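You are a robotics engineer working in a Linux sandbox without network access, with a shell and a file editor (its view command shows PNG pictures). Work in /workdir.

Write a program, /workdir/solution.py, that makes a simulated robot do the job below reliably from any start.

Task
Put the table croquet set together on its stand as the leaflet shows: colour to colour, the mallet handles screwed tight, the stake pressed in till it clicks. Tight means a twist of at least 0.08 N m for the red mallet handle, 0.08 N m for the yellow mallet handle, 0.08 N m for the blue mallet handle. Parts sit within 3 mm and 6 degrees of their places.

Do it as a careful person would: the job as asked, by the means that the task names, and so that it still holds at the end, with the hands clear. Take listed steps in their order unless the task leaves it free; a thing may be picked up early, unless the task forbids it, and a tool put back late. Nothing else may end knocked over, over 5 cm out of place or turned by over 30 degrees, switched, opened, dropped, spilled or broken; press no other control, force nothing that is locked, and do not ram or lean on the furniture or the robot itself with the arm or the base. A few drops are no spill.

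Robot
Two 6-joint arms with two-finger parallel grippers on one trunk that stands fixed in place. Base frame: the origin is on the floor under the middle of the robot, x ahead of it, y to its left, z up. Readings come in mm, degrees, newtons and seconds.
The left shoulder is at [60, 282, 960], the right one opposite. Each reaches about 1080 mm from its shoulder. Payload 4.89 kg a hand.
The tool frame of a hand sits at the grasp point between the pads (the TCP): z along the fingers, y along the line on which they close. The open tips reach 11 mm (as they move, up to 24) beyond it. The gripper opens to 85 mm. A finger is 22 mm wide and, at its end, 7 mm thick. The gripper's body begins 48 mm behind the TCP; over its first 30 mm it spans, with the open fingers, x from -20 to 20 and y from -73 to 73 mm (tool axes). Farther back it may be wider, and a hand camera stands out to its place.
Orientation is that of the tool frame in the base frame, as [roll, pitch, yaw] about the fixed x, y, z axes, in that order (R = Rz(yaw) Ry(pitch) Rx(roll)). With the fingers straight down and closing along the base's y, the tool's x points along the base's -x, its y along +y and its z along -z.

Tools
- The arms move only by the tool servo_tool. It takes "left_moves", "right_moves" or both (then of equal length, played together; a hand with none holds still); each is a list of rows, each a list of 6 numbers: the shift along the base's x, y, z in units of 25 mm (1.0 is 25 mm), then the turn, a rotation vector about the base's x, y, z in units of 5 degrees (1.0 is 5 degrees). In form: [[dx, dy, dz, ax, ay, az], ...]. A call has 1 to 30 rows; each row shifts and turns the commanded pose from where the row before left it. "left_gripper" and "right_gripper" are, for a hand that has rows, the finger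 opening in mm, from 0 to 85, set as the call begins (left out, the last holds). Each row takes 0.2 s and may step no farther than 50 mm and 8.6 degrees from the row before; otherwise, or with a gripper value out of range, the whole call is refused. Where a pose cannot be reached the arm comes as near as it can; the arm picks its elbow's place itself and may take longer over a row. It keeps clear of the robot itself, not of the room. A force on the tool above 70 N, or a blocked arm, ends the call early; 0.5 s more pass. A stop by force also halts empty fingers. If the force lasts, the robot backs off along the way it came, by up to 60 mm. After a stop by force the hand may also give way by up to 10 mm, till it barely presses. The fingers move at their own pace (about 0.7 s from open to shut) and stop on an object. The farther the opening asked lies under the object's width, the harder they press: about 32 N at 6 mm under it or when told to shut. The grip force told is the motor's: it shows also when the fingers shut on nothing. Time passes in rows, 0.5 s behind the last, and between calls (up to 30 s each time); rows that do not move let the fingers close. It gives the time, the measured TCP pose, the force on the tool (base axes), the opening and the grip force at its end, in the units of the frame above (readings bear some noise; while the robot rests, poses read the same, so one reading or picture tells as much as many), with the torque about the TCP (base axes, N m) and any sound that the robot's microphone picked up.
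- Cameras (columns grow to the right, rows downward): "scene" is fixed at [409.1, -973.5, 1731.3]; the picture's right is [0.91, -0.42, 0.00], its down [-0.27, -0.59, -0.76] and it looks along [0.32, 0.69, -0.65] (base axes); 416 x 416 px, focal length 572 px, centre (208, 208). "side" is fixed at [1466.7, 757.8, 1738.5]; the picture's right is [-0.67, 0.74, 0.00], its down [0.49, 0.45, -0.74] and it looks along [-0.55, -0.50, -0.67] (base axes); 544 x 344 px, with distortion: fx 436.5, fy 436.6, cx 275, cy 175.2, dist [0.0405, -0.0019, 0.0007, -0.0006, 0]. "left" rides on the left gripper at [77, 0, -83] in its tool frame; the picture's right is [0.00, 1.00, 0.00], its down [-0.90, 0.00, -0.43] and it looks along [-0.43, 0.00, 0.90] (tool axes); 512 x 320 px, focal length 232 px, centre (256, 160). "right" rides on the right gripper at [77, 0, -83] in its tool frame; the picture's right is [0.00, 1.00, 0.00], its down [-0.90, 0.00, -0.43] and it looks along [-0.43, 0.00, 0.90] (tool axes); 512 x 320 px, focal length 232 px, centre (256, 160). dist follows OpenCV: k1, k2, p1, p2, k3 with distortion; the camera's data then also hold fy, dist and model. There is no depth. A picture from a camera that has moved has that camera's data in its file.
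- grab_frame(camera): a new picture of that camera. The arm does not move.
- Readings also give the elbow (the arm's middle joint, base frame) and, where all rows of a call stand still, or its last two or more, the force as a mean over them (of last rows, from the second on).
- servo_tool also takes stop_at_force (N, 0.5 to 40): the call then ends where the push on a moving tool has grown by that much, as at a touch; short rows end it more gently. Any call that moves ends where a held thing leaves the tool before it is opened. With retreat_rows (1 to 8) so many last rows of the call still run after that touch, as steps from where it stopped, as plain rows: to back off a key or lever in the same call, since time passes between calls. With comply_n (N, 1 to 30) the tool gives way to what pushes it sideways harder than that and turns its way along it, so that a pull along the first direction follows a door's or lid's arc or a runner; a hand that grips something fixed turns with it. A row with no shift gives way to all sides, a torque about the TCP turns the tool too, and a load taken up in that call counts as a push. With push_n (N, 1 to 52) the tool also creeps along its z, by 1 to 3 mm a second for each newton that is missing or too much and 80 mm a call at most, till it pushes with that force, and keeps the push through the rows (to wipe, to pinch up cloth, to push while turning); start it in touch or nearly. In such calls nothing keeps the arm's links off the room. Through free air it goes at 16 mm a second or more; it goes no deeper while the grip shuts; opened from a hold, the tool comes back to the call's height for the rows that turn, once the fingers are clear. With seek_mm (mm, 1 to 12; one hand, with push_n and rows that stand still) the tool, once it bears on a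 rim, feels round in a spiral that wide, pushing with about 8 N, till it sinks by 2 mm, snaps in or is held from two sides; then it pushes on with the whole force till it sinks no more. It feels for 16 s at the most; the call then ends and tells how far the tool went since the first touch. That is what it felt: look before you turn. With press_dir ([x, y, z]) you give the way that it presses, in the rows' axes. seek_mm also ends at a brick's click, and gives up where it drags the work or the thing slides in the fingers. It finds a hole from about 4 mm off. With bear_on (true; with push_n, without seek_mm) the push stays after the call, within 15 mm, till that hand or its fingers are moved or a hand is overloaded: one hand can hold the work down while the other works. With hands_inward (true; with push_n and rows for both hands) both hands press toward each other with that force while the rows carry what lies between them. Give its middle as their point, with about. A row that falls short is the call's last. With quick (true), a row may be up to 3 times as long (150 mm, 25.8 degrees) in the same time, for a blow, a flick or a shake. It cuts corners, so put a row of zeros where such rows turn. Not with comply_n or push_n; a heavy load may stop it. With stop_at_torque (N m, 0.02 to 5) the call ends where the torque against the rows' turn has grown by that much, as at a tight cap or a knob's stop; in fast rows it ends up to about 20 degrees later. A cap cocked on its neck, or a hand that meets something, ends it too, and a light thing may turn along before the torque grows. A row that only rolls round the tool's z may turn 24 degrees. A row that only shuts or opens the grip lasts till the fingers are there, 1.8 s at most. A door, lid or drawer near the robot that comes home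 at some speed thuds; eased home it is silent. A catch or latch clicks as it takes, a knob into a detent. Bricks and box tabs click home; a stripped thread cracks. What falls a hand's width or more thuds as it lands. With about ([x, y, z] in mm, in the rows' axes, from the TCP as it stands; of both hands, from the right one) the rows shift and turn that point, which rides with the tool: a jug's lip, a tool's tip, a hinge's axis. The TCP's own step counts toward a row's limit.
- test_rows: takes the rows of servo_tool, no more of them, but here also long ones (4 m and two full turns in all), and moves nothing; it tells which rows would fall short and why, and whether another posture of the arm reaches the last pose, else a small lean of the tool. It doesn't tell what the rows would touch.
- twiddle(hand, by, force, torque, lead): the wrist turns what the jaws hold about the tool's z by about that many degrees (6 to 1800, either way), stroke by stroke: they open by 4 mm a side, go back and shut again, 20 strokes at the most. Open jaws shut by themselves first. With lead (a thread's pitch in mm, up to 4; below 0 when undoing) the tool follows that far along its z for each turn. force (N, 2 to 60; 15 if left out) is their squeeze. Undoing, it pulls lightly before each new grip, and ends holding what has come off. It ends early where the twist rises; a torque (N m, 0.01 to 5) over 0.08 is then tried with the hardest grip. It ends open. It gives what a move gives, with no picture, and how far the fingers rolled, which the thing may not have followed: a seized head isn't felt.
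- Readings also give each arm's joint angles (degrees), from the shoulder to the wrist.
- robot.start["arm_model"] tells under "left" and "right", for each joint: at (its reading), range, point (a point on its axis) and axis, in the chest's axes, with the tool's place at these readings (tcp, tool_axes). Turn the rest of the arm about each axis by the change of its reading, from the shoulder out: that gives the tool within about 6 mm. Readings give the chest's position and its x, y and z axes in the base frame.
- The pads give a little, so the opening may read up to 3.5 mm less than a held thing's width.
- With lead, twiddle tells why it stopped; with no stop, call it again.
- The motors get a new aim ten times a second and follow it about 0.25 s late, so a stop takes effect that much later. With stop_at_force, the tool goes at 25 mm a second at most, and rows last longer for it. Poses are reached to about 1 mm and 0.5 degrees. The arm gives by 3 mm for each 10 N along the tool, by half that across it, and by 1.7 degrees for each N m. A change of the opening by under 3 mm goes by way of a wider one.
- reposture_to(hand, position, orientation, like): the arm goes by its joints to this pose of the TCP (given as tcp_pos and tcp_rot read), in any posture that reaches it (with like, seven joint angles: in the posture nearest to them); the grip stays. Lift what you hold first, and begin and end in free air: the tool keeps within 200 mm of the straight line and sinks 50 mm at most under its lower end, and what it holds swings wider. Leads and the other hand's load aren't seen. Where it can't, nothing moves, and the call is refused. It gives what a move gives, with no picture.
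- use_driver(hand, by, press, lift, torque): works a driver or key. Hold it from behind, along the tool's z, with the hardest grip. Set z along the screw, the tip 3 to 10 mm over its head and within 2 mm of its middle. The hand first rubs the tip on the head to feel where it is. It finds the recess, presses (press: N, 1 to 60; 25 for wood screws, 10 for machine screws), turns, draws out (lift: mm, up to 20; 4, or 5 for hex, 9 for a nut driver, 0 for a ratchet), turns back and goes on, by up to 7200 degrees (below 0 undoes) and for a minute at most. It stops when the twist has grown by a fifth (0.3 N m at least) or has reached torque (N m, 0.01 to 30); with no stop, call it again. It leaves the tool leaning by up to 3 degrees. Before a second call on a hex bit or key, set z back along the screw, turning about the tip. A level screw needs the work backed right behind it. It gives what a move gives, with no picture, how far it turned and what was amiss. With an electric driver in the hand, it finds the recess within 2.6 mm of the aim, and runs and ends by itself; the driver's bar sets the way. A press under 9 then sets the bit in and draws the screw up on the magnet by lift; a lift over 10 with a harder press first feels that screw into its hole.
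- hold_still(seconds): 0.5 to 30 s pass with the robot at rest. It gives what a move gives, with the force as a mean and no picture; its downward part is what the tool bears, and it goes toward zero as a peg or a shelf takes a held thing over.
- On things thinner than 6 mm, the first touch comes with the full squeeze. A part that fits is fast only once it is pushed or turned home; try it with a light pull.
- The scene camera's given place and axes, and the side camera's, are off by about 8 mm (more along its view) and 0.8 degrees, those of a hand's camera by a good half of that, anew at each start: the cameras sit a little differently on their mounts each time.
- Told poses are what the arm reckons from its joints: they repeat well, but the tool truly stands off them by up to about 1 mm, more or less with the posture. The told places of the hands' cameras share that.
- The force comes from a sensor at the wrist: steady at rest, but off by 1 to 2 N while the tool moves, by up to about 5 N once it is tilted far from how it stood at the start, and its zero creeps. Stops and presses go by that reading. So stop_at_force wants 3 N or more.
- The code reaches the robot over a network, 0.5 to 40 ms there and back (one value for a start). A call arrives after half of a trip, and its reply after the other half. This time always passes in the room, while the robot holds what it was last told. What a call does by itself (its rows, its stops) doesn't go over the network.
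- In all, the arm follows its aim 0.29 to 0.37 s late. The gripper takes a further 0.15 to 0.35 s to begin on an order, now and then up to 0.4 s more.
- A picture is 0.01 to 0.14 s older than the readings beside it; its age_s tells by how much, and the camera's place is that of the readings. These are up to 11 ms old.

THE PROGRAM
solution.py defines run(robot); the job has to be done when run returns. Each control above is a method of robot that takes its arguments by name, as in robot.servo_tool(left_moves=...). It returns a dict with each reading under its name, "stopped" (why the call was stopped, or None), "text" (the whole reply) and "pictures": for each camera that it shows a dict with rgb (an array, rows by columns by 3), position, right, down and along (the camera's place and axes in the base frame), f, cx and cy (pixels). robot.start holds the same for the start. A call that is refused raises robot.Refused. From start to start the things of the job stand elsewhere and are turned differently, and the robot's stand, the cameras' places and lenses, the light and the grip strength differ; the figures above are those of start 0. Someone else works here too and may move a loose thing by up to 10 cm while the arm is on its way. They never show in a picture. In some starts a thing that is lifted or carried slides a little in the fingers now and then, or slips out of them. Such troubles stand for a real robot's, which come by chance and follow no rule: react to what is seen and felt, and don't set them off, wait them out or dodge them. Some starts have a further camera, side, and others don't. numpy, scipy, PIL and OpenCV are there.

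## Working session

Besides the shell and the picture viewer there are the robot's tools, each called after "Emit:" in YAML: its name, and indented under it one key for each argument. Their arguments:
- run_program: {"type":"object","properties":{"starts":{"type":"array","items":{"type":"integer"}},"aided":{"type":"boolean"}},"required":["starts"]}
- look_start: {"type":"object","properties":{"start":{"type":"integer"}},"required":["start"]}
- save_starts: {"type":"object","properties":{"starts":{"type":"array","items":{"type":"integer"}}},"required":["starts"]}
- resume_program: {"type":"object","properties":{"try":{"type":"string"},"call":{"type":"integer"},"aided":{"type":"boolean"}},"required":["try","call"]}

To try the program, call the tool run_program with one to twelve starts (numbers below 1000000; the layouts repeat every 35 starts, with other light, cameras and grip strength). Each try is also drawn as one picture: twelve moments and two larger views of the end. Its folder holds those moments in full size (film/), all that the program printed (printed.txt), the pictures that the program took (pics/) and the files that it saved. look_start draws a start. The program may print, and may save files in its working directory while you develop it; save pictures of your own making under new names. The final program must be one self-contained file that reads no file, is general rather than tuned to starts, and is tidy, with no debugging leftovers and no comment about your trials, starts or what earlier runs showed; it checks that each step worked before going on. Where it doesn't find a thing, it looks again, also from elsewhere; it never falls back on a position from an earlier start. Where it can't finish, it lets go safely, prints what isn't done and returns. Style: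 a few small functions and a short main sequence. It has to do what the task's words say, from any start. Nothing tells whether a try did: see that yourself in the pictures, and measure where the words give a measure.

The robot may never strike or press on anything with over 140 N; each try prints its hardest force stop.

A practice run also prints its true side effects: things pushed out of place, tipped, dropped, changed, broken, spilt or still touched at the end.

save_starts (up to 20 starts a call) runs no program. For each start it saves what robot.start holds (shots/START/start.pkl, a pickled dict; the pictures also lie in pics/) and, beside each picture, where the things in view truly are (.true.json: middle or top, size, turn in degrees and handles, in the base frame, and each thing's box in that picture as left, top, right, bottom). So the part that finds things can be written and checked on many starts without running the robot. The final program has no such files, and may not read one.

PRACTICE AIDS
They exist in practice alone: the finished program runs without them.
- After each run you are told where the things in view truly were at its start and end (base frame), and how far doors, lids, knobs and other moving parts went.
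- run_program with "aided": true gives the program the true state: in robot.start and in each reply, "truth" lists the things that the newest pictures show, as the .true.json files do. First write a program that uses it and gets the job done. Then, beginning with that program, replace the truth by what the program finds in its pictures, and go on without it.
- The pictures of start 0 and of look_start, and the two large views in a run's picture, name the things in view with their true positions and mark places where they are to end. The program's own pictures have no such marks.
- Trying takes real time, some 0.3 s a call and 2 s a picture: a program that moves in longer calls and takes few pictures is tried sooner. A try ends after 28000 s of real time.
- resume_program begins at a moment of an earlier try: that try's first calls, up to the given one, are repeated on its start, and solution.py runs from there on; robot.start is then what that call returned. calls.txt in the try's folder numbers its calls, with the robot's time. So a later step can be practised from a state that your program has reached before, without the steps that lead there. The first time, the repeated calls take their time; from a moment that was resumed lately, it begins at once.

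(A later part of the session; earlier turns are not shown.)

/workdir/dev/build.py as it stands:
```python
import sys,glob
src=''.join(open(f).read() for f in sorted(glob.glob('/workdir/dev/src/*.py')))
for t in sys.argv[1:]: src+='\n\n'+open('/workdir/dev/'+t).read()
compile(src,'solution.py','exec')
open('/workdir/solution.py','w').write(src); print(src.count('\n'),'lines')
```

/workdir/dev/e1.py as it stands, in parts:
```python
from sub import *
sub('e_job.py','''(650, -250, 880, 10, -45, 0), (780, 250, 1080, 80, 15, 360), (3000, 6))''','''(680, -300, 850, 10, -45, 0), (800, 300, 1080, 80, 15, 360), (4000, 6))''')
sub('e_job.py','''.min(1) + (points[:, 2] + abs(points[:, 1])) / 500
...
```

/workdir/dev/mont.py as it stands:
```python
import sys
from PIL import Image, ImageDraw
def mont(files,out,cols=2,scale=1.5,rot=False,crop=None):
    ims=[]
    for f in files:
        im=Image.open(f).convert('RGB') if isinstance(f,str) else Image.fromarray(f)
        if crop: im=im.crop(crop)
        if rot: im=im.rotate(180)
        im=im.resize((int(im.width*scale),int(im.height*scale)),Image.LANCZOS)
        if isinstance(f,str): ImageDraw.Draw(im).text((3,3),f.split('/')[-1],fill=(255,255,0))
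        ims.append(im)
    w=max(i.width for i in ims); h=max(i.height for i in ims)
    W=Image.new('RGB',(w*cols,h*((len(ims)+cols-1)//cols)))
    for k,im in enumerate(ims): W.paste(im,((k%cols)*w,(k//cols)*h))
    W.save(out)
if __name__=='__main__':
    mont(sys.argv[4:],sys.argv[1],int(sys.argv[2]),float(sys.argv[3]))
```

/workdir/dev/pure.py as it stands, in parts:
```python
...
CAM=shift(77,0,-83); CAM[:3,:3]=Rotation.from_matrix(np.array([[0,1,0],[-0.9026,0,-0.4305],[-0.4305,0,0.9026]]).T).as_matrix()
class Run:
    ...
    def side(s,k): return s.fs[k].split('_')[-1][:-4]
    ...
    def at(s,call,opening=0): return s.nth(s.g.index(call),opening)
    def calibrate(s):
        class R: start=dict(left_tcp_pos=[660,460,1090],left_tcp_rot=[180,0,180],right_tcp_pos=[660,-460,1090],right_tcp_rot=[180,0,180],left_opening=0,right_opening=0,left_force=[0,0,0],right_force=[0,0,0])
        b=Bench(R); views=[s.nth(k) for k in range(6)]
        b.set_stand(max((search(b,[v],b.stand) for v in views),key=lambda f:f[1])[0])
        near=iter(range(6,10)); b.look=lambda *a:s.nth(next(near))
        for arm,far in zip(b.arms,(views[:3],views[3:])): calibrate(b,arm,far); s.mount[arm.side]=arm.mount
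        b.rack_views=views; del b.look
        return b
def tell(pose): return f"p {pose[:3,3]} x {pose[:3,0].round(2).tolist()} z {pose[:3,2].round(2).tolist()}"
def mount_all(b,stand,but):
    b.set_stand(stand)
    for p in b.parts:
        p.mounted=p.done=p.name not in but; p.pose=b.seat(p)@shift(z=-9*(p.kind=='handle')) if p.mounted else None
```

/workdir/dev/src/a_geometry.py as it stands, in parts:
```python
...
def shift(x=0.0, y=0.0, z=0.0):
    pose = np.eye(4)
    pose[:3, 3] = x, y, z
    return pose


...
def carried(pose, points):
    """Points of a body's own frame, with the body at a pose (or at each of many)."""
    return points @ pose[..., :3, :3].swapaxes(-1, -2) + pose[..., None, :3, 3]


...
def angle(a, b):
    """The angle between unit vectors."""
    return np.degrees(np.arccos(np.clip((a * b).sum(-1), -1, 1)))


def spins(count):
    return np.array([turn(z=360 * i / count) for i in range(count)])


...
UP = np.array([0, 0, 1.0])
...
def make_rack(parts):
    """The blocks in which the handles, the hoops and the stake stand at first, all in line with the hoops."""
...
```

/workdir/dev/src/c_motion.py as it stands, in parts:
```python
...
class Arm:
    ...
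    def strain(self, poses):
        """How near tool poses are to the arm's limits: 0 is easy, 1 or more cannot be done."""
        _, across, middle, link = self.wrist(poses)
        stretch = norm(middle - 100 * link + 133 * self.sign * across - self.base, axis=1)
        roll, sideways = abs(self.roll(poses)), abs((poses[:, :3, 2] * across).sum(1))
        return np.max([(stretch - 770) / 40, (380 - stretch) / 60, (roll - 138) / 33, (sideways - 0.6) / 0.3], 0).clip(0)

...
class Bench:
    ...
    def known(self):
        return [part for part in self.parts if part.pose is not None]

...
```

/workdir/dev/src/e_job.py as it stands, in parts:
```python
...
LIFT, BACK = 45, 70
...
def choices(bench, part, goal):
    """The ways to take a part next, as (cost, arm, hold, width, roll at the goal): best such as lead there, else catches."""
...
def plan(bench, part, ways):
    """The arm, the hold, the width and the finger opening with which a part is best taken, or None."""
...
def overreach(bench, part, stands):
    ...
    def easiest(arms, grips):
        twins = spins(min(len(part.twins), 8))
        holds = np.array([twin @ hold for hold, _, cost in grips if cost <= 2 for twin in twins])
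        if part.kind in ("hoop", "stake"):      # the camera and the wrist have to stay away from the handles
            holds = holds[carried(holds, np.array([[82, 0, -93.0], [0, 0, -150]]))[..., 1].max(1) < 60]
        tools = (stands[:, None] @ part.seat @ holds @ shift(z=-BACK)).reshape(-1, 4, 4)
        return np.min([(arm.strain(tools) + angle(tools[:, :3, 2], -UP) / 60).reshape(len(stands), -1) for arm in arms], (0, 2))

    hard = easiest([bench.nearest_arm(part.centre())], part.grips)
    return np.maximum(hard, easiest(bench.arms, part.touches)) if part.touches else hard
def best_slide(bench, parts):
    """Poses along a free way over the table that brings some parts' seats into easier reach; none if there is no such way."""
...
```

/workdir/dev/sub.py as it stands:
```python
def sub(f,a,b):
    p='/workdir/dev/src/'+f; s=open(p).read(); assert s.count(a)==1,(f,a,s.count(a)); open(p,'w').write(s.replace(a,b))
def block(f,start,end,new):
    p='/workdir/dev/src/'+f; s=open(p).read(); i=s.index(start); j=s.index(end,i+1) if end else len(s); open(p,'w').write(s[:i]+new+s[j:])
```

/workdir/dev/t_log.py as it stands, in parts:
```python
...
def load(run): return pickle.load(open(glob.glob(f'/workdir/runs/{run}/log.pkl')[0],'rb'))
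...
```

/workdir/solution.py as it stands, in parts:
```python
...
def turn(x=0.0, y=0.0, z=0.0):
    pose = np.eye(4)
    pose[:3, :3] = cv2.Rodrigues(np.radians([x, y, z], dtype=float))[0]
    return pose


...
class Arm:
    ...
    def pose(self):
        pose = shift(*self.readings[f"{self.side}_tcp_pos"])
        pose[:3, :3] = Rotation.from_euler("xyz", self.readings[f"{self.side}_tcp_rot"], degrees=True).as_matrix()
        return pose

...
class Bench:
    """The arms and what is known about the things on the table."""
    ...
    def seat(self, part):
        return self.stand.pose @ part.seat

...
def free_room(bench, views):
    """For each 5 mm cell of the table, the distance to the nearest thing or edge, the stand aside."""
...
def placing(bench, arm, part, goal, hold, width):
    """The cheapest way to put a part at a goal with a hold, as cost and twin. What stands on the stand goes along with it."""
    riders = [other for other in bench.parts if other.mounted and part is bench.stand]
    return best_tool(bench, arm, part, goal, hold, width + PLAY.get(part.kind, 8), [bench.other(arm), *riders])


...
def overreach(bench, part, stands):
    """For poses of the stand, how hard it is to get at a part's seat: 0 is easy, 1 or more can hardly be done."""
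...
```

```bash
cd /workdir/dev; cat > p47.py <<'E'
from pure import *
r=Run('046_start347')
T={int(l.split()[0]):l.split()[1] for l in open(r.dir+'/calls.txt')}
for k,c in enumerate(r.g):
    if 10<=k and c<345:
        p=json.load(open(r.fs[k][:-3]+'json')); cm=shift(*p['position']); cm[:3,:3]=np.array([p['right'],p['down'],p['along']]).T
        t=cm@inv(CAM); print(c,T[c],r.side(k)[0],t[:3,3].round(),t[:3,2].round(1),end=' | ' if k%2 else '\n')
E
python3 p47.py | sed 's/  */ /g; s/\[ /[/g; s/\. / /g; s/\.\]/]/g' | cut -c1-200
```

```text
25 88.5 l [845 417 854] [0 -0 -1]
33 107.7 l [768 -59 844] [0 -0 -1] | 35 109.2 l [770 -60 841] [0 -0 -1]
40 116.4 l [770 -60 870] [-0 -0 -1] | 42 121.9 l [653 383 852] [0.2 0.1 -1 ]
49 136.0 l [784 26 843] [0 -0 -1] | 55 143.9 l [785 26 870] [-0 0 -1]
57 148.6 l [937 362 854] [0 0 -1] | 64 160.8 l [800 114 842] [0 -0 -1]
69 167.6 l [799 114 870] [0 -0 -1] | 72 173.2 l [666 86 1089] [0 -0 -1]
74 176.3 l [786 286 1091] [0 -0 -1] | 76 179.2 l [667 465 1089] [-0 0 -1]
78 183.3 r [665 -114 1090] [0 0 -1] | 80 186.6 r [806 -315 1090] [0 0 -1]
82 189.6 r [665 -464 1090] [0 0 -1] | 84 217.3 r [782 28 855] [0 -0 -1]
94 232.0 r [753 34 856] [0 -0 -1] | 97 243.4 l [692 48 843] [0 0 -1]
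104 255.1 l [781 -66 841] [0 0 -1] | 111 264.6 l [782 -66 866] [0 0 -1]
113 269.1 l [705 303 849] [-0 -0 -1] | 120 281.9 l [811 18 841] [0 -0 -1]
127 291.2 l [809 17 867] [0 0 -1] | 129 294.1 l [958 131 834] [0.4 -0.3 -0.9]
136 304.9 l [831 106 842] [0.2 -0.2 -0.9] | 141 311.7 l [815 118 864] [0.2 -0.2 -0.9]
144 317.2 r [894 -365 1004] [0.2 -0.1 -1 ] | 152 335.7 r [724 -50 1017] [0.3 0.1 -1 ]
158 344.4 r [726 -50 1049] [0 0 -1] | 164 438.3 r [726 -51 1043] [0 0 -1]
166 442.3 r [894 -250 1004] [0.3 -0 -1 ] | 173 454.3 r [750 34 1016] [0.2 0.1 -1 ]
179 463.1 r [753 33 1050] [0 0 -1] | 185 556.3 r [754 34 1042] [-0 0 -1]
187 561.3 r [895 -311 1004] [0.3 -0 -1 ] | 194 574.3 r [779 117 1016] [0.2 0.1 -1 ]
202 592.6 l [780 116 1050] [0 -0 -1] | 208 686.9 l [783 116 1042] [-0 0 -1]
211 692.3 r [800 -283 882] [-0 -0 -1] | 219 707.3 r [833 -102 871] [0 0 -1]
226 716.3 r [823 -98 915] [0 0 -1] | 228 720.3 r [800 -394 882] [0 0 -1]
235 733.9 r [849 -46 870] [0 0 -1] | 242 743.2 r [840 -44 915] [0 0 -1]
244 747.9 r [725 -412 880] [0 0.3 -1 ] | 251 762.8 r [879 42 870] [0.1 0.3 -1 ]
259 773.9 r [856 4 904] [0.2 0.5 -0.9] | 262 785.3 r [649 -418 820] [0.9 0 -0.5]
264 794.6 r [647 -261 838] [0.9 0 -0.5] | 272 813.6 r [690 193 853] [0.3 0.4 -0.8]
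274 817.1 r [704 206 852] [0.6 0.4 -0.7] | 276 820.3 r [714 190 886] [0.4 0.5 -0.8]
278 823.5 r [745 273 854] [0.4 0.3 -0.8] | 281 836.1 r [683 -122 874] [0.5 0.6 -0.6]
283 847.2 r [708 190 852] [0.7 0.3 -0.6] | 285 855.0 r [778 -4 978] [0 -0 -1]
287 861.0 r [685 -208 865] [0.3 0.5 -0.8] | 289 865.3 r [682 -185 876] [0.5 0.5 -0.7]
291 874.2 r [687 179 874] [0.1 0.5 -0.9] | 293 881.4 r [691 -192 871] [-0.1 0.3 -0.9]
295 885.0 r [684 -170 855] [0.1 0.6 -0.8] | 297 894.7 r [740 182 870] [0.6 0.4 -0.7]
305 917.7 l [669 87 1091] [-0 -0 -1] | 307 920.8 l [789 286 1089] [0 -0 -1]
309 923.9 l [670 467 1090] [0 0 -1] | 312 929.4 r [668 -113 1090] [0 -0 -1]
314 932.8 r [809 -314 1091] [0 -0 -1] | 316 935.6 r [669 -463 1091] [-0 -0 -1]
318 948.9 l [671 110 866] [-0 0 -1] | 320 953.8 l [676 118 867] [0 0 -1]
322 956.1 l [662 93 838] [-0 0 -1] | 330 974.4 l [707 -114 873] [0.7 -0.3 -0.7]
332 981.8 r [685 -169 951] [0.7 0.2 -0.7] | 340 1002.6 r [688 -244 854] [0.2 0.5 -0.9]
343 1010.7 l [673 -162 926] [0.2 -0.6 -0.8] | 
```

```bash
cd /workdir/dev; cp /workdir/solution.py /tmp/final_046.py; cat t_log.py | head -12; cat > p48.py <<'E'
import sys,time; sys.path.insert(0,'/tmp')
import importlib.util
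spec=importlib.util.spec_from_file_location('S',sys.argv[1] if len(sys.argv)>1 else '/tmp/final_046.py'); S=importlib.util.module_from_spec(spec); sys.modules['S']=S; spec.loader.exec_module(S)
globals().update({k:v for k,v in vars(S).items() if not k.startswith('__')})
np.set_printoptions(suppress=True,precision=2)
class R: start=dict(left_tcp_pos=[660,460,1090],left_tcp_rot=[180,0,180],right_tcp_pos=[660,-460,1090],right_tcp_rot=[180,0,180],left_opening=0,right_opening=0,left_force=[0,0,0],right_force=[0,0,0])
def state(x,y,yaw):
    b=Bench(R); b.stand.pose=shift(x,y,740)@turn(z=yaw)
    for p in b.parts: p.pose=shift(800,-300,748) if p.kind in('hoop','stake','handle') else shift(800,300,750)
    return b
def feas(b):
    out=[]
    for p in b.parts:
        if p.kind in('handle','hoop','stake'):
            p.pose=shift(800,-300,748); o=overreach(b,p,b.stand.pose[None])[0]
            keep={q:q.pose for q in b.parts}
            for q in b.parts:
                if not q.mounted and q is not p: q.pose=None
            c=[placing(b,b.right,p,b.seat(p),h,w)[0]+k for h,w,k in p.grips]
            for q in b.parts: q.pose=keep[q]
            out.append((p.name[-8:],round(o,2),int(np.isfinite(c).sum()),round(min(c),0)))
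        p.pose,p.mounted=b.seat(p)@shift(z=-9*(p.kind=='handle')),True
    return out
if __name__=='__main__':
    from m39 import D as D1
    import io,contextlib
    with contextlib.redirect_stdout(io.StringIO()):
        from m44 import D as D2
        from m46 import D as D3
    A={347:(803,19,72),**{s:v[0] for s,v in {**D1,**D2,**D3}.items()}}
    for s,st in A.items():
        t=time.time(); f=feas(state(*st)); print(s,st,'max over %.2f'%max(x[1] for x in f),[(x[0],float(x[1]),x[2],float(x[3])) for x in f if x[2]<4 or x[1]>0.55 or x[3]>22],f'{time.time()-t:.1f}s',flush=True)
E
timeout 200 python3 p48.py | cut -c1-220
```

```text
import sys,time,pickle,glob
import numpy as np
np.set_printoptions(suppress=True,precision=1,linewidth=200,legacy='1.25')
exec(''.join(open(f).read() for f in sorted(glob.glob('/workdir/dev/src/*.py'))))
from mont import mont
def load(run): return pickle.load(open(glob.glob(f'/workdir/runs/{run}/log.pkl')[0],'rb'))
def getview(L,i,final=False):
    v=L['views'][i]; return View(v['pic'],v['tool'],v['opening'],L['mounts'][v['side']] if final else v['mount'],v['tint'])
def draw(v,items,scale=2,dim=True):
    im=v.rgb*(0.6+0.4*v.open[...,None]) if dim else v.rgb.copy()
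    im=cv2.resize(im.clip(0,255).astype(np.uint8),None,fx=scale,fy=scale,interpolation=cv2.INTER_CUBIC)
    for part,pose in items:
347 (803, 19, 72) max over 0.50 [('hoop 4', 0.5, 2, 30.0)] 0.7s
300 (718, -28, 121) max over 0.00 [] 1.0s
301 (743, 6, 113) max over 0.35 [] 0.9s
302 (730, -73, -158) max over 0.76 [('t handle', 0.76, 28, 3.0)] 0.9s
303 (718, 55, -5) max over 0.39 [] 0.8s
304 (714, 5, -68) max over 0.27 [] 0.9s
305 (725, -58, -176) max over 0.33 [] 1.0s
306 (713, -18, -178) max over 0.39 [] 1.0s
307 (747, 0, 90) max over 0.34 [] 0.8s
308 (725, 32, -94) max over 0.25 [] 0.8s
309 (777, 28, 86) max over 0.50 [] 0.7s
310 (714, 56, -82) max over 0.27 [] 0.8s
311 (692, 39, -104) max over 0.25 [] 0.8s
324 (679, 97, 82) max over 0.25 [] 0.8s
326 (768, -12, 152) max over 0.50 [] 0.8s
327 (729, -101, 41) max over 0.22 [] 0.9s
328 (724, 16, 6) max over 0.37 [] 0.8s
329 (708, 123, 93) max over 0.50 [] 0.7s
330 (713, -25, -178) max over 0.32 [] 0.9s
331 (777, 66, 22) max over 0.50 [] 0.6s
332 (720, 5, -96) max over 0.42 [] 0.8s
334 (784, 12, 90) max over 0.52 [] 0.7s
335 (719, -28, 121) max over 0.00 [] 0.9s
336 (744, 8, 114) max over 0.39 [] 0.8s
337 (720, -42, -98) max over 0.25 [] 0.9s
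338 (718, 55, -5) max over 0.39 [] 0.8s
339 (715, 5, -68) max over 0.29 [] 0.8s
340 (726, -58, -177) max over 0.32 [] 0.9s
341 (713, -18, -178) max over 0.39 [] 0.9s
342 (746, 1, 90) max over 0.34 [] 0.8s
343 (727, 31, -94) max over 0.25 [] 0.8s
344 (777, 28, 86) max over 0.50 [] 0.7s
345 (714, 57, -82) max over 0.28 [] 0.7s
346 (692, 39, -104) max over 0.25 [] 0.8s
```

```bash
cd /workdir/dev; nproc; cat > p49.py <<'E'
import os; os.environ['OMP_NUM_THREADS']='1'; os.environ['OPENBLAS_NUM_THREADS']='1'
import sys; sys.argv=sys.argv[:1]
from p48 import *
import pickle,multiprocessing as mp
def over2(b,p,div):
    twins=spins(min(len(p.twins),8))
    holds=np.array([t@h for h,_,c in p.grips if c<=2 for t in twins])
    holds=holds[carried(holds,np.array([[82,0,-93.0],[0,0,-150]]))[...,1].max(1)<60]
    tools=b.seat(p)@holds@shift(z=-BACK)
    return float((b.right.strain(tools)+angle(tools[:,:3,2],-UP)/div).min())
def one(st):
    b=state(*st); rest=[p for p in b.parts if p.kind in('handle','hoop','stake')]
    old=max(overreach(b,p,b.stand.pose[None])[0] for p in rest)
    if old>=0.8: return None
    new={d:max(old,*(over2(b,p,d) for p in rest if p.kind=='hoop')) for d in (35,)}
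    rack={'hoop 1':(804,-285),'hoop 2':(803,-395),'hoop 3':(729,-285),'hoop 4':(728,-395),'stake':(915,-430)}
    for p in b.parts:
        if p.name in rack: p.pose=shift(*rack[p.name],748)@turn(z=-90)
        else: p.pose,p.mounted=b.seat(p)@shift(z=-9*(p.kind=='handle')),True
    b.rack=make_rack(b.known()); out=[]
    for p in b.parts:
        if p.name in rack:
            ways=[w for w in choices(b,p,b.seat(p)) if w[0]<100]
            ch=plan(b,p,ways)
            out.append((p.name,len(ways),round(ways[0][0]) if ways else 99,ch and ch[0].side[0]))
            p.pose,p.mounted=b.seat(p),True
    return st,round(float(old),2),round(new[35],2),out
if __name__=='__main__':
    rng=np.random.default_rng(1)
    sts=[(803,19,72)]+[tuple(int(v) for v in rng.uniform((690,-100,-180),(850,130,180))) for _ in range(330)]
    with mp.Pool(os.cpu_count()) as P: res=[r for r in P.map(one,sts,4) if r]
    pickle.dump(res,open('/tmp/res.pkl','wb'))
    print(len(res),'pass the old test;',sum(r[2]>=0.8 for r in res),'of them fail the new')
    for st,o,n,out in res:
        bad=[x for x in out if x[3] is None or x[2]>27]
        if bad: print(st,o,n,bad)
E
time timeout 280 python3 p49.py
```

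```text
2
125 pass the old test; 26 of them fail the new
(712, 126, -179) 0.5 0.86 [('hoop 1', 12, 0, None)]
(821, -22, 68) 0.5 0.86 [('hoop 4', 2, 29, 'r')]
(720, 110, 169) 0.5 0.86 [('hoop 1', 9, 0, None)]
real	1m12.325s
user	2m20.417s
sys	0m2.191s
```

```bash
cd /workdir/dev; python3 - <<'E'
from sub import *
sub('e_job.py','''        tools = (stands[:, None] @ part.seat @ holds @ shift(z=-BACK)).reshape(-1, 4, 4)
        return np.min([(arm.strain(tools) + angle(tools[:, :3, 2], -UP) / 60).reshape(len(stands), -1) for arm in arms], (0, 2))
''','''        tools = (stands[:, None] @ part.seat @ holds @ shift(z=-BACK)).reshape(-1, 4, 4)
        lean = angle(tools[:, :3, 2], -UP) / (35 if part.kind == "hoop" else 60)    # a leaning hand meets the next hoop
        return np.min([(arm.strain(tools) + lean).reshape(len(stands), -1) for arm in arms], (0, 2))
''')
E
python3 build.py; diff /tmp/final_046.py /workdir/solution.py; cp /workdir/solution.py /tmp/final_047.py; timeout 100 python3 p48.py /tmp/final_047.py | awk '$0~/over 0.[6-9]|over 1/' | cut -c1-160
cat > p50.py <<'E'
from pure import *
r=Run('046_start347'); b=r.calibrate()
mount_all(b,shift(803,19,740)@turn(z=72),[p.name for p in b.parts if p.kind in('handle','hoop','stake')])
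vs=[r.at(c) for c in (72,74,76,78,80,82)]
for p in b.parts:
    if not p.mounted: p.pose=shift(900,-300,748)
b.room=free_room(b,vs); parts=[p for p in b.parts if not p.mounted]
w=best_slide(b,parts); print(len(w) and (tell(w[-1]), max(overreach(b,p,w[-1:])[0] for p in parts)))
E
timeout 100 python3 p50.py
```

```text
1557 lines
1367c1367,1368
<         return np.min([(arm.strain(tools) + angle(tools[:, :3, 2], -UP) / 60).reshape(len(stands), -1) for arm in arms], (0, 2))
---
>         lean = angle(tools[:, :3, 2], -UP) / (35 if part.kind == "hoop" else 60)    # a leaning hand meets the next hoop
>         return np.min([(arm.strain(tools) + lean).reshape(len(stands), -1) for arm in arms], (0, 2))
347 (803, 19, 72) max over 0.86 [('hoop 3', 0.8, 13, 9.0), ('hoop 4', 0.86, 2, 30.0)] 0.7s
302 (730, -73, -158) max over 0.76 [('t handle', 0.76, 28, 3.0)] 0.8s
309 (777, 28, 86) max over 0.86 [('hoop 3', 0.7, 13, 8.0), ('hoop 4', 0.86, 4, 18.0)] 0.7s
326 (768, -12, 152) max over 0.81 [('hoop 1', 0.81, 6, 8.0)] 0.8s
329 (708, 123, 93) max over 0.86 [('hoop 3', 0.68, 13, 8.0), ('hoop 4', 0.86, 4, 19.0)] 0.7s
331 (777, 66, 22) max over 0.84 [('hoop 4', 0.84, 6, 6.0)] 0.6s
334 (784, 12, 90) max over 0.87 [('hoop 3', 0.78, 12, 9.0), ('hoop 4', 0.87, 4, 15.0)] 0.7s
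344 (777, 28, 86) max over 0.86 [('hoop 3', 0.7, 13, 8.0), ('hoop 4', 0.86, 4, 18.0)] 0.7s
('p [773. -56. 740.] x [0.31, 0.95, 0.0] z [0.0, 0.0, 1.0]', 0.4285714285714285)
```

Emit:
run_program:
  starts: [382,379,361,364,366,369,348,349,350,351]
  aided: false

```text
start 382: the program ran to its end; ended at 822 s after 303 calls; force stops 0; side effects: none; picture: runs/047_start382/film.png
truly, at the start (base frame, mm): croquet stand middle [833.0, 19.0, 758.0], turned 81.0 degrees; red mallet head middle [845.0, 417.0, 761.0], turned 119.0 degrees; red croquet ball middle [694.0, 48.0, 756.0], turned 146.0 degrees; yellow mallet head middle [667.0, 387.0, 760.0], turned -151.0 degrees; yellow croquet ball middle [706.0, 302.0, 764.0], turned 70.0 degrees; blue mallet head middle [936.0, 361.0, 761.0], turned -97.0 degrees; blue croquet ball middle [999.0, 107.0, 756.0], turned 174.0 degrees; wire hoop middle [729.0, -285.0, 782.0], turned -90.0 degrees; wire hoop middle [804.0, -285.0, 782.0], turned -90.0 degrees; wire hoop middle [728.0, -395.0, 782.0], turned -90.0 degrees; wire hoop middle [803.0, -395.0, 782.0], turned -90.0 degrees; red mallet handle middle [915.0, -370.0, 849.0], turned -90.0 degrees; yellow mallet handle middle [915.0, -250.0, 849.0], turned -90.0 degrees; blue mallet handle middle [915.0, -310.0, 849.0], turned -90.0 degrees; striped stake middle [915.0, -430.0, 803.0], turned -90.0 degrees; croquet parts board middle [825.0, -340.0, 751.0], turned -90.0 degrees
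truly, at the end (base frame, mm): croquet stand middle [777.0, -39.0, 758.0], turned 62.0 degrees; red mallet head middle [691.0, -94.0, 773.0], turned 64.0 degrees; red croquet ball middle [741.0, -120.0, 778.0], turned 148.0 degrees; yellow mallet head middle [732.0, -16.0, 773.0], turned 64.0 degrees; yellow croquet ball middle [782.0, -42.0, 778.0], turned 43.0 degrees; blue mallet head middle [773.0, 62.0, 773.0], turned -116.0 degrees; blue croquet ball middle [823.0, 36.0, 778.0], turned 176.0 degrees; wire hoop middle [805.0, -107.0, 794.0], turned -118.0 degrees; wire hoop middle [778.0, -158.0, 794.0], turned -118.0 degrees; wire hoop middle [878.0, 27.0, 794.0], turned -118.0 degrees; wire hoop middle [849.0, -24.0, 794.0], turned -118.0 degrees; red mallet handle middle [691.0, -94.0, 875.0], turned -62.0 degrees; yellow mallet handle middle [732.0, -16.0, 875.0], turned -71.0 degrees; blue mallet handle middle [773.0, 62.0, 875.0], turned -52.0 degrees; striped stake middle [828.0, -66.0, 816.0], turned -60.0 degrees; croquet parts board middle [823.0, -341.0, 751.0], turned -91.0 degrees
truly, parts that move: toaster cancel button slides from 0 (shut) to 2 (open) mm: -0 at the start, -0 to -0 on the way, -0 at the end
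The set is together.

start 379: the program ran to its end; ended at 858 s after 305 calls; force stops 0; side effects: none; picture: runs/047_start379/film.png
truly, at the start (base frame, mm): croquet stand middle [777.0, 28.0, 758.0], turned 86.0 degrees; red mallet head middle [732.0, 267.0, 761.0], turned 127.0 degrees; red croquet ball middle [637.0, -8.0, 756.0], turned -43.0 degrees; yellow mallet head middle [671.0, 550.0, 753.0], turned 155.0 degrees; yellow croquet ball middle [607.0, 310.0, 756.0], turned 169.0 degrees; blue mallet head middle [908.0, 213.0, 753.0], turned -156.0 degrees; blue croquet ball middle [941.0, 392.0, 756.0], turned 162.0 degrees; wire hoop middle [659.0, -232.0, 782.0], turned -91.0 degrees; wire hoop middle [734.0, -233.0, 782.0], turned -91.0 degrees; wire hoop middle [657.0, -342.0, 782.0], turned -91.0 degrees; wire hoop middle [732.0, -343.0, 782.0], turned -91.0 degrees; red mallet handle middle [844.0, -320.0, 849.0], turned -91.0 degrees; yellow mallet handle middle [846.0, -200.0, 849.0], turned -91.0 degrees; blue mallet handle middle [845.0, -260.0, 849.0], turned -91.0 degrees; striped stake middle [843.0, -380.0, 803.0], turned -91.0 degrees; croquet parts board middle [775.0, 370.0, 746.0], turned -90.0 degrees
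truly, at the end (base frame, mm): croquet stand middle [673.0, 28.0, 758.0], turned 86.0 degrees; red mallet head middle [617.0, -57.0, 773.0], turned 87.0 degrees; red croquet ball middle [673.0, -60.0, 778.0], turned -44.0 degrees; yellow mallet head middle [623.0, 31.0, 773.0], turned 88.0 degrees; yellow croquet ball middle [679.0, 28.0, 778.0], turned 136.0 degrees; blue mallet head middle [629.0, 120.0, 773.0], turned 87.0 degrees; blue croquet ball middle [684.0, 116.0, 778.0], turned 126.0 degrees; wire hoop middle [726.0, -23.0, 794.0], turned -94.0 degrees; wire hoop middle [722.0, -80.0, 794.0], turned -94.0 degrees; wire hoop middle [739.0, 129.0, 794.0], turned -94.0 degrees; wire hoop middle [732.0, 71.0, 794.0], turned -94.0 degrees; red mallet handle middle [617.0, -57.0, 875.0], turned -62.0 degrees; yellow mallet handle middle [623.0, 31.0, 875.0], turned -60.0 degrees; blue mallet handle middle [629.0, 120.0, 875.0], turned -59.0 degrees; striped stake middle [730.0, 24.0, 816.0], turned -66.0 degrees; croquet parts board middle [775.0, 370.0, 746.0], turned -90.0 degrees
truly, parts that move: toaster cancel button slides from 0 (shut) to 2 (open) mm: -0 at the start, -0 to -0 on the way, -0 at the end
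The set is together.

start 361: the program ran to its end; ended at 1028 s after 370 calls; force stops 0; side effects: none; picture: runs/047_start361/film.png
truly, at the start (base frame, mm): croquet stand middle [830.0, -30.0, 758.0], turned -179.0 degrees; red mallet head middle [689.0, 271.0, 761.0], turned -78.0 degrees; red croquet ball middle [817.0, 119.0, 756.0], turned 17.0 degrees; yellow mallet head middle [824.0, 295.0, 761.0], turned 95.0 degrees; yellow croquet ball middle [702.0, 95.0, 756.0], turned 8.0 degrees; blue mallet head middle [926.0, 315.0, 761.0], turned -138.0 degrees; blue croquet ball middle [868.0, 486.0, 764.0], turned 14.0 degrees; wire hoop middle [729.0, -235.0, 782.0], turned -90.0 degrees; wire hoop middle [804.0, -235.0, 782.0], turned -90.0 degrees; wire hoop middle [728.0, -345.0, 782.0], turned -90.0 degrees; wire hoop middle [803.0, -345.0, 782.0], turned -90.0 degrees; red mallet handle middle [915.0, -320.0, 849.0], turned -90.0 degrees; yellow mallet handle middle [915.0, -200.0, 849.0], turned -90.0 degrees; blue mallet handle middle [915.0, -260.0, 849.0], turned -90.0 degrees; striped stake middle [915.0, -380.0, 803.0], turned -90.0 degrees; croquet parts board middle [825.0, -290.0, 751.0], turned -90.0 degrees
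truly, at the end (base frame, mm): croquet stand middle [759.0, -61.0, 758.0], turned 172.0 degrees; red mallet head middle [840.0, -122.0, 773.0], turned 174.0 degrees; red croquet ball middle [847.0, -66.0, 778.0], turned 11.0 degrees; yellow mallet head middle [752.0, -110.0, 773.0], turned -6.0 degrees; yellow croquet ball middle [760.0, -55.0, 778.0], turned 31.0 degrees; blue mallet head middle [666.0, -99.0, 773.0], turned 174.0 degrees; blue croquet ball middle [673.0, -43.0, 778.0], turned -54.0 degrees; wire hoop middle [871.0, -19.0, 794.0], turned 172.0 degrees; wire hoop middle [814.0, -8.0, 794.0], turned -8.0 degrees; wire hoop middle [720.0, 4.0, 794.0], turned -8.0 degrees; wire hoop middle [663.0, 11.0, 794.0], turned -8.0 degrees; red mallet handle middle [840.0, -122.0, 875.0], turned -65.0 degrees; yellow mallet handle middle [752.0, -110.0, 875.0], turned -81.0 degrees; blue mallet handle middle [666.0, -99.0, 875.0], turned -67.0 degrees; striped stake middle [767.0, -3.0, 816.0], turned -69.0 degrees; croquet parts board middle [828.0, 367.0, 746.0], turned -90.0 degrees
blue mallet head: it slipped out of the fingers
The set is together.

start 364: the program ran to its end; ended at 976 s after 345 calls; force stops 0; side effects: none; picture: runs/047_start364/film.png
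truly, at the start (base frame, mm): croquet stand middle [829.0, 168.0, 758.0], turned 111.0 degrees; red mallet head middle [756.0, 428.0, 761.0], turned 42.0 degrees; red croquet ball middle [895.0, 369.0, 764.0], turned 81.0 degrees; yellow mallet head middle [709.0, 564.0, 761.0], turned 10.0 degrees; yellow croquet ball middle [666.0, 57.0, 756.0], turned -121.0 degrees; blue mallet head middle [662.0, 496.0, 761.0], turned -28.0 degrees; blue croquet ball middle [960.0, 488.0, 764.0], turned -95.0 degrees; wire hoop middle [730.0, -128.0, 782.0], turned -93.0 degrees; wire hoop middle [805.0, -132.0, 782.0], turned -93.0 degrees; wire hoop middle [724.0, -238.0, 782.0], turned -93.0 degrees; wire hoop middle [798.0, -242.0, 782.0], turned -93.0 degrees; red mallet handle middle [911.0, -224.0, 849.0], turned -93.0 degrees; yellow mallet handle middle [918.0, -104.0, 849.0], turned -93.0 degrees; blue mallet handle middle [915.0, -164.0, 849.0], turned -93.0 degrees; striped stake middle [908.0, -284.0, 803.0], turned -93.0 degrees; croquet parts board middle [815.0, 468.0, 746.0], turned -89.0 degrees
truly, at the end (base frame, mm): croquet stand middle [709.0, 123.0, 758.0], turned 93.0 degrees; red mallet head middle [664.0, 33.0, 773.0], turned -86.0 degrees; red croquet ball middle [720.0, 36.0, 778.0], turned 59.0 degrees; yellow mallet head middle [659.0, 121.0, 773.0], turned -86.0 degrees; yellow croquet ball middle [715.0, 124.0, 778.0], turned -117.0 degrees; blue mallet head middle [655.0, 209.0, 773.0], turned -86.0 degrees; blue croquet ball middle [711.0, 212.0, 778.0], turned -152.0 degrees; wire hoop middle [772.0, 22.0, 794.0], turned -86.0 degrees; wire hoop middle [769.0, 80.0, 794.0], turned -87.0 degrees; wire hoop middle [763.0, 173.0, 794.0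], turned -87.0 degrees; wire hoop middle [762.0, 231.0, 794.0], turned -87.0 degrees; red mallet handle middle [664.0, 33.0, 875.0], turned -64.0 degrees; yellow mallet handle middle [659.0, 121.0, 875.0], turned -61.0 degrees; blue mallet handle middle [655.0, 209.0, 875.0], turned -53.0 degrees; striped stake middle [767.0, 127.0, 816.0], turned -62.0 degrees; croquet parts board middle [815.0, 468.0, 746.0], turned -89.0 degrees
truly, parts that move: kettle switch turns from 0 (shut) to 14 (open) degrees: 0 at the start, 0 to 0 on the way, 0 at the end; toaster cancel button slides from 0 (shut) to 2 (open) mm: -0 at the start, -0 to -0 on the way, -0 at the end
The set is together.

start 366: the program ran to its end; ended at 1007 s after 360 calls; force stops 0; side effects: none; picture: runs/047_start366/film.png
truly, at the start (base frame, mm): croquet stand middle [836.0, 50.0, 758.0], turned 21.0 degrees; red mallet head middle [687.0, 542.0, 758.0], turned -110.0 degrees; red croquet ball middle [956.0, 225.0, 756.0], turned -23.0 degrees; yellow mallet head middle [821.0, 506.0, 761.0], turned -41.0 degrees; yellow croquet ball middle [749.0, 465.0, 764.0], turned 140.0 degrees; blue mallet head middle [827.0, 270.0, 758.0], turned -124.0 degrees; blue croquet ball middle [671.0, 414.0, 764.0], turned -53.0 degrees; wire hoop middle [729.0, -185.0, 782.0], turned -90.0 degrees; wire hoop middle [804.0, -185.0, 782.0], turned -90.0 degrees; wire hoop middle [728.0, -295.0, 782.0], turned -90.0 degrees; wire hoop middle [804.0, -295.0, 782.0], turned -90.0 degrees; red mallet handle middle [915.0, -270.0, 849.0], turned -90.0 degrees; yellow mallet handle middle [915.0, -150.0, 849.0], turned -90.0 degrees; blue mallet handle middle [915.0, -210.0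, 849.0], turned -90.0 degrees; striped stake middle [915.0, -330.0, 803.0], turned -90.0 degrees; croquet parts board middle [820.0, 413.0, 746.0], turned -87.0 degrees
truly, at the end (base frame, mm): croquet stand middle [761.0, 66.0, 758.0], turned 13.0 degrees; red mallet head middle [665.0, 96.0, 773.0], turned -166.0 degrees; red croquet ball middle [677.0, 41.0, 778.0], turned -42.0 degrees; yellow mallet head middle [751.0, 115.0, 773.0], turned -166.0 degrees; yellow croquet ball middle [762.0, 60.0, 778.0], turned 93.0 degrees; blue mallet head middle [837.0, 134.0, 773.0], turned -166.0 degrees; blue croquet ball middle [848.0, 79.0, 778.0], turned -71.0 degrees; wire hoop middle [671.0, -14.0, 794.0], turned 13.0 degrees; wire hoop middle [727.0, -1.0, 794.0], turned 12.0 degrees; wire hoop middle [819.0, 20.0, 794.0], turned 13.0 degrees; wire hoop middle [876.0, 31.0, 794.0], turned 12.0 degrees; red mallet handle middle [665.0, 96.0, 875.0], turned -49.0 degrees; yellow mallet handle middle [751.0, 115.0, 875.0], turned -74.0 degrees; blue mallet handle middle [837.0, 134.0, 875.0], turned -60.0 degrees; striped stake middle [774.0, 9.0, 816.0], turned -62.0 degrees; croquet parts board middle [820.0, 413.0, 746.0], turned -87.0 degrees
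red mallet handle: it slipped out of the fingers
hoop 1: it slipped out of the fingers
The set is together.

start 369: the program ran to its end; ended at 1283 s after 492 calls; force stops 0; side effects: none; picture: runs/047_start369/film.png
truly, at the start (base frame, mm): croquet stand middle [783.0, 12.0, 758.0], turned 90.0 degrees; red mallet head middle [740.0, 223.0, 758.0], turned 79.0 degrees; red croquet ball middle [635.0, 192.0, 756.0], turned -30.0 degrees; yellow mallet head middle [761.0, 301.0, 761.0], turned 4.0 degrees; yellow croquet ball middle [601.0, 288.0, 756.0], turned 134.0 degrees; blue mallet head middle [905.0, 367.0, 761.0], turned -161.0 degrees; blue croquet ball middle [921.0, 284.0, 764.0], turned -178.0 degrees; wire hoop middle [679.0, -235.0, 782.0], turned -90.0 degrees; wire hoop middle [754.0, -235.0, 782.0], turned -90.0 degrees; wire hoop middle [678.0, -345.0, 782.0], turned -90.0 degrees; wire hoop middle [753.0, -345.0, 782.0], turned -90.0 degrees; red mallet handle middle [865.0, -320.0, 849.0], turned -90.0 degrees; yellow mallet handle middle [865.0, -200.0, 849.0], turned -90.0 degrees; blue mallet handle middle [865.0, -260.0, 849.0], turned -90.0 degrees; striped stake middle [865.0, -380.0, 803.0], turned -90.0 degrees; croquet parts board middle [775.0, -290.0, 751.0], turned -90.0 degrees
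truly, at the end (base frame, mm): croquet stand middle [692.0, 12.0, 758.0], turned 90.0 degrees; red mallet head middle [642.0, -76.0, 773.0], turned 91.0 degrees; red croquet ball middle [698.0, -76.0, 778.0], turned -26.0 degrees; yellow mallet head middle [642.0, 12.0, 773.0], turned -89.0 degrees; yellow croquet ball middle [698.0, 12.0, 778.0], turned 104.0 degrees; blue mallet head middle [643.0, 100.0, 773.0], turned 91.0 degrees; blue croquet ball middle [699.0, 100.0, 778.0], turned 179.0 degrees; wire hoop middle [752.0, -35.0, 794.0], turned -90.0 degrees; wire hoop middle [751.0, -93.0, 794.0], turned -90.0 degrees; wire hoop middle [752.0, 117.0, 794.0], turned -90.0 degrees; wire hoop middle [749.0, 59.0, 794.0], turned 90.0 degrees; red mallet handle middle [642.0, -76.0, 875.0], turned -58.0 degrees; yellow mallet handle middle [642.0, 12.0, 875.0], turned -80.0 degrees; blue mallet handle middle [643.0, 100.0, 875.0], turned -57.0 degrees; striped stake middle [750.0, 12.0, 816.0], turned -14.0 degrees; croquet parts board middle [775.0, 370.0, 746.0], turned -90.0 degrees
red mallet head: it slipped out of the fingers
hoop 3: it slipped out of the fingers
hoop 3: it slipped out of the fingers
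hoop 3: it slipped out of the fingers
stake: it slipped out of the fingers
The set is together.

start 348: the program ran to its end; ended at 826 s after 299 calls; force stops 0; side effects: none; picture: runs/047_start348/film.png
truly, at the start (base frame, mm): croquet stand middle [796.0, -64.0, 758.0], turned 100.0 degrees; red mallet head middle [905.0, 137.0, 758.0], turned -153.0 degrees; red croquet ball middle [677.0, 151.0, 764.0], turned 30.0 degrees; yellow mallet head middle [679.0, 384.0, 758.0], turned -74.0 degrees; yellow croquet ball middle [852.0, 200.0, 764.0], turned -81.0 degrees; blue mallet head middle [615.0, 218.0, 759.0], turned -50.0 degrees; blue croquet ball middle [630.0, 316.0, 764.0], turned 143.0 degrees; wire hoop middle [678.0, -335.0, 782.0], turned -90.0 degrees; wire hoop middle [753.0, -335.0, 782.0], turned -90.0 degrees; wire hoop middle [678.0, -445.0, 782.0], turned -90.0 degrees; wire hoop middle [753.0, -445.0, 782.0], turned -90.0 degrees; red mallet handle middle [865.0, -420.0, 849.0], turned -90.0 degrees; yellow mallet handle middle [865.0, -300.0, 849.0], turned -90.0 degrees; blue mallet handle middle [865.0, -360.0, 849.0], turned -90.0 degrees; striped stake middle [865.0, -480.0, 803.0], turned -90.0 degrees; croquet parts board middle [774.0, 255.0, 746.0], turned -82.0 degrees
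truly, at the end (base frame, mm): croquet stand middle [706.0, -65.0, 758.0], turned 100.0 degrees; red mallet head middle [672.0, -160.0, 773.0], turned 101.0 degrees; red croquet ball middle [727.0, -151.0, 778.0], turned 12.0 degrees; yellow mallet head middle [657.0, -74.0, 773.0], turned -79.0 degrees; yellow croquet ball middle [712.0, -64.0, 778.0], turned -102.0 degrees; blue mallet head middle [642.0, 13.0, 773.0], turned -79.0 degrees; blue croquet ball middle [698.0, 23.0, 778.0], turned 123.0 degrees; wire hoop middle [770.0, -102.0, 794.0], turned -81.0 degrees; wire hoop middle [782.0, -158.0, 794.0], turned 100.0 degrees; wire hoop middle [747.0, 48.0, 794.0], turned -81.0 degrees; wire hoop middle [754.0, -9.0, 794.0], turned -80.0 degrees; red mallet handle middle [672.0, -160.0, 875.0], turned -59.0 degrees; yellow mallet handle middle [657.0, -74.0, 875.0], turned -57.0 degrees; blue mallet handle middle [642.0, 13.0, 875.0], turned -60.0 degrees; striped stake middle [763.0, -55.0, 816.0], turned -66.0 degrees; toaster lever middle [750.0, 741.0, 866.0], slid to -0.0 (shut 0.0, open 76.0)
truly, parts that move: toaster cancel button slides from 0 (shut) to 2 (open) mm: -0 at the start, -0 to -0 on the way, -0 at the end; toaster lever slides from 0 (shut) to 76 (open) mm: -0 at the start, -0 to -0 on the way, -0 at the end
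The set is together.

start 349: the program ran to its end; ended at 849 s after 317 calls; force stops 0; side effects: none; picture: runs/047_start349/film.png
truly, at the start (base frame, mm): croquet stand middle [791.0, 10.0, 758.0], turned -8.0 degrees; red mallet head middle [662.0, 546.0, 753.0], turned 14.0 degrees; red croquet ball middle [696.0, 156.0, 756.0], turned -19.0 degrees; yellow mallet head middle [905.0, 387.0, 761.0], turned -178.0 degrees; yellow croquet ball middle [661.0, 349.0, 764.0], turned -52.0 degrees; blue mallet head middle [802.0, 386.0, 761.0], turned -84.0 degrees; blue croquet ball middle [838.0, 174.0, 756.0], turned -167.0 degrees; wire hoop middle [674.0, -227.0, 782.0], turned -95.0 degrees; wire hoop middle [749.0, -234.0, 782.0], turned -95.0 degrees; wire hoop middle [664.0, -337.0, 782.0], turned -95.0 degrees; wire hoop middle [738.0, -344.0, 782.0], turned -95.0 degrees; red mallet handle middle [851.0, -329.0, 849.0], turned -95.0 degrees; yellow mallet handle middle [863.0, -210.0, 849.0], turned -95.0 degrees; blue mallet handle middle [857.0, -270.0, 849.0], turned -95.0 degrees; striped stake middle [846.0, -389.0, 803.0], turned -95.0 degrees; croquet parts board middle [765.0, -291.0, 751.0], turned -95.0 degrees
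truly, at the end (base frame, mm): croquet stand middle [717.0, 10.0, 758.0], turned 1.0 degrees; red mallet head middle [628.0, 58.0, 773.0], turned 3.0 degrees; red croquet ball middle [629.0, 2.0, 778.0], turned -48.0 degrees; yellow mallet head middle [716.0, 60.0, 773.0], turned -177.0 degrees; yellow croquet ball middle [717.0, 4.0, 778.0], turned -81.0 degrees; blue mallet head middle [805.0, 62.0, 773.0], turned -177.0 degrees; blue croquet ball middle [805.0, 6.0, 778.0], turned -166.0 degrees; wire hoop middle [672.0, -49.0, 794.0], turned 1.0 degrees; wire hoop middle [614.0, -51.0, 794.0], turned 1.0 degrees; wire hoop middle [824.0, -47.0, 794.0], turned 1.0 degrees; wire hoop middle [765.0, -49.0, 794.0], turned 1.0 degrees; red mallet handle middle [628.0, 58.0, 875.0], turned -56.0 degrees; yellow mallet handle middle [716.0, 60.0, 875.0], turned -78.0 degrees; blue mallet handle middle [805.0, 62.0, 875.0], turned -76.0 degrees; striped stake middle [718.0, -48.0, 816.0], turned -64.0 degrees; croquet parts board middle [775.0, 370.0, 746.0], turned -90.0 degrees
truly, parts that move: toaster lever slides from 0 (shut) to 76 (open) mm: -0 at the start, -0 to -0 on the way, -0 at the end; toaster cancel button slides from 0 (shut) to 2 (open) mm: -0 at the start, -0 to -0 on the way, -0 at the end; toaster browning dial turns from 0 (shut) to 250 (open) degrees: 100 at the start, 100 to 100 on the way, 100 at the end
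The set is together.

start 350: the program ran to its end; ended at 950 s after 351 calls; force stops 0; side effects: none; picture: runs/047_start350/film.png
truly, at the start (base frame, mm): croquet stand middle [824.0, -45.0, 758.0], turned 130.0 degrees; red mallet head middle [769.0, 160.0, 753.0], turned 22.0 degrees; red croquet ball middle [1014.0, 269.0, 756.0], turned 105.0 degrees; yellow mallet head middle [884.0, 404.0, 761.0], turned -156.0 degrees; yellow croquet ball middle [1022.0, 144.0, 756.0], turned 107.0 degrees; blue mallet head middle [688.0, 221.0, 761.0], turned 56.0 degrees; blue croquet ball middle [703.0, 411.0, 764.0], turned 45.0 degrees; wire hoop middle [727.0, -282.0, 782.0], turned -90.0 degrees; wire hoop middle [802.0, -282.0, 782.0], turned -90.0 degrees; wire hoop middle [727.0, -392.0, 782.0], turned -90.0 degrees; wire hoop middle [802.0, -392.0, 782.0], turned -90.0 degrees; red mallet handle middle [913.0, -368.0, 849.0], turned -90.0 degrees; yellow mallet handle middle [914.0, -248.0, 849.0], turned -90.0 degrees; blue mallet handle middle [913.0, -308.0, 849.0], turned -90.0 degrees; striped stake middle [913.0, -428.0, 803.0], turned -90.0 degrees
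truly, at the end (base frame, mm): croquet stand middle [720.0, -46.0, 758.0], turned 103.0 degrees; red mallet head middle [691.0, -143.0, 773.0], turned -75.0 degrees; red croquet ball middle [746.0, -131.0, 778.0], turned 87.0 degrees; yellow mallet head middle [671.0, -58.0, 773.0], turned 105.0 degrees; yellow croquet ball middle [726.0, -45.0, 778.0], turned 88.0 degrees; blue mallet head middle [651.0, 28.0, 773.0], turned -75.0 degrees; blue croquet ball middle [705.0, 41.0, 778.0], turned 28.0 degrees; wire hoop middle [788.0, -78.0, 794.0], turned -77.0 degrees; wire hoop middle [799.0, -136.0, 794.0], turned -77.0 degrees; wire hoop middle [750.0, 69.0, 794.0], turned -77.0 degrees; wire hoop middle [766.0, 13.0, 794.0], turned -77.0 degrees; red mallet handle middle [691.0, -143.0, 875.0], turned -68.0 degrees; yellow mallet handle middle [671.0, -58.0, 875.0], turned -72.0 degrees; blue mallet handle middle [651.0, 28.0, 875.0], turned -47.0 degrees; striped stake middle [776.0, -33.0, 816.0], turned -62.0 degrees; croquet parts board middle [823.0, -337.0, 751.0], turned -90.0 degrees
truly, parts that move: toaster cancel button slides from 0 (shut) to 2 (open) mm: -0 at the start, -0 to -0 on the way, -0 at the end
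The set is together.

start 351: the program ran to its end; ended at 890 s after 321 calls; force stops 0; side effects: none; picture: runs/047_start351/film.png
truly, at the start (base frame, mm): croquet stand middle [750.0, 47.0, 758.0], turned 85.0 degrees; red mallet head middle [785.0, 426.0, 761.0], turned -166.0 degrees; red croquet ball middle [899.0, 308.0, 764.0], turned 102.0 degrees; yellow mallet head middle [859.0, 381.0, 761.0], turned -176.0 degrees; yellow croquet ball middle [613.0, 81.0, 756.0], turned 21.0 degrees; blue mallet head middle [936.0, 167.0, 753.0], turned 56.0 degrees; blue croquet ball middle [626.0, 196.0, 756.0], turned -171.0 degrees; wire hoop middle [679.0, -235.0, 782.0], turned -90.0 degrees; wire hoop middle [754.0, -235.0, 782.0], turned -90.0 degrees; wire hoop middle [678.0, -345.0, 782.0], turned -90.0 degrees; wire hoop middle [753.0, -345.0, 782.0], turned -90.0 degrees; red mallet handle middle [865.0, -320.0, 849.0], turned -90.0 degrees; yellow mallet handle middle [865.0, -200.0, 849.0], turned -90.0 degrees; blue mallet handle middle [865.0, -260.0, 849.0], turned -90.0 degrees; striped stake middle [865.0, -380.0, 803.0], turned -90.0 degrees; croquet parts board middle [784.0, 368.0, 746.0], turned -87.0 degrees
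truly, at the end (base frame, mm): croquet stand middle [675.0, 17.0, 758.0], turned 84.0 degrees; red mallet head middle [617.0, -65.0, 773.0], turned 86.0 degrees; red croquet ball middle [672.0, -71.0, 778.0], turned 70.0 degrees; yellow mallet head middle [625.0, 22.0, 773.0], turned 86.0 degrees; yellow croquet ball middle [681.0, 16.0, 778.0], turned 15.0 degrees; blue mallet head middle [634.0, 110.0, 773.0], turned 86.0 degrees; blue croquet ball middle [689.0, 104.0, 778.0], turned -178.0 degrees; wire hoop middle [728.0, -36.0, 794.0], turned -96.0 degrees; wire hoop middle [723.0, -93.0, 794.0], turned -96.0 degrees; wire hoop middle [741.0, 116.0, 794.0], turned -96.0 degrees; wire hoop middle [736.0, 58.0, 794.0], turned -96.0 degrees; red mallet handle middle [617.0, -65.0, 875.0], turned -64.0 degrees; yellow mallet handle middle [625.0, 22.0, 875.0], turned -63.0 degrees; blue mallet handle middle [634.0, 110.0, 875.0], turned -50.0 degrees; striped stake middle [733.0, 11.0, 816.0], turned -66.0 degrees; croquet parts board middle [784.0, 368.0, 746.0], turned -87.0 degrees
The set is together.
```

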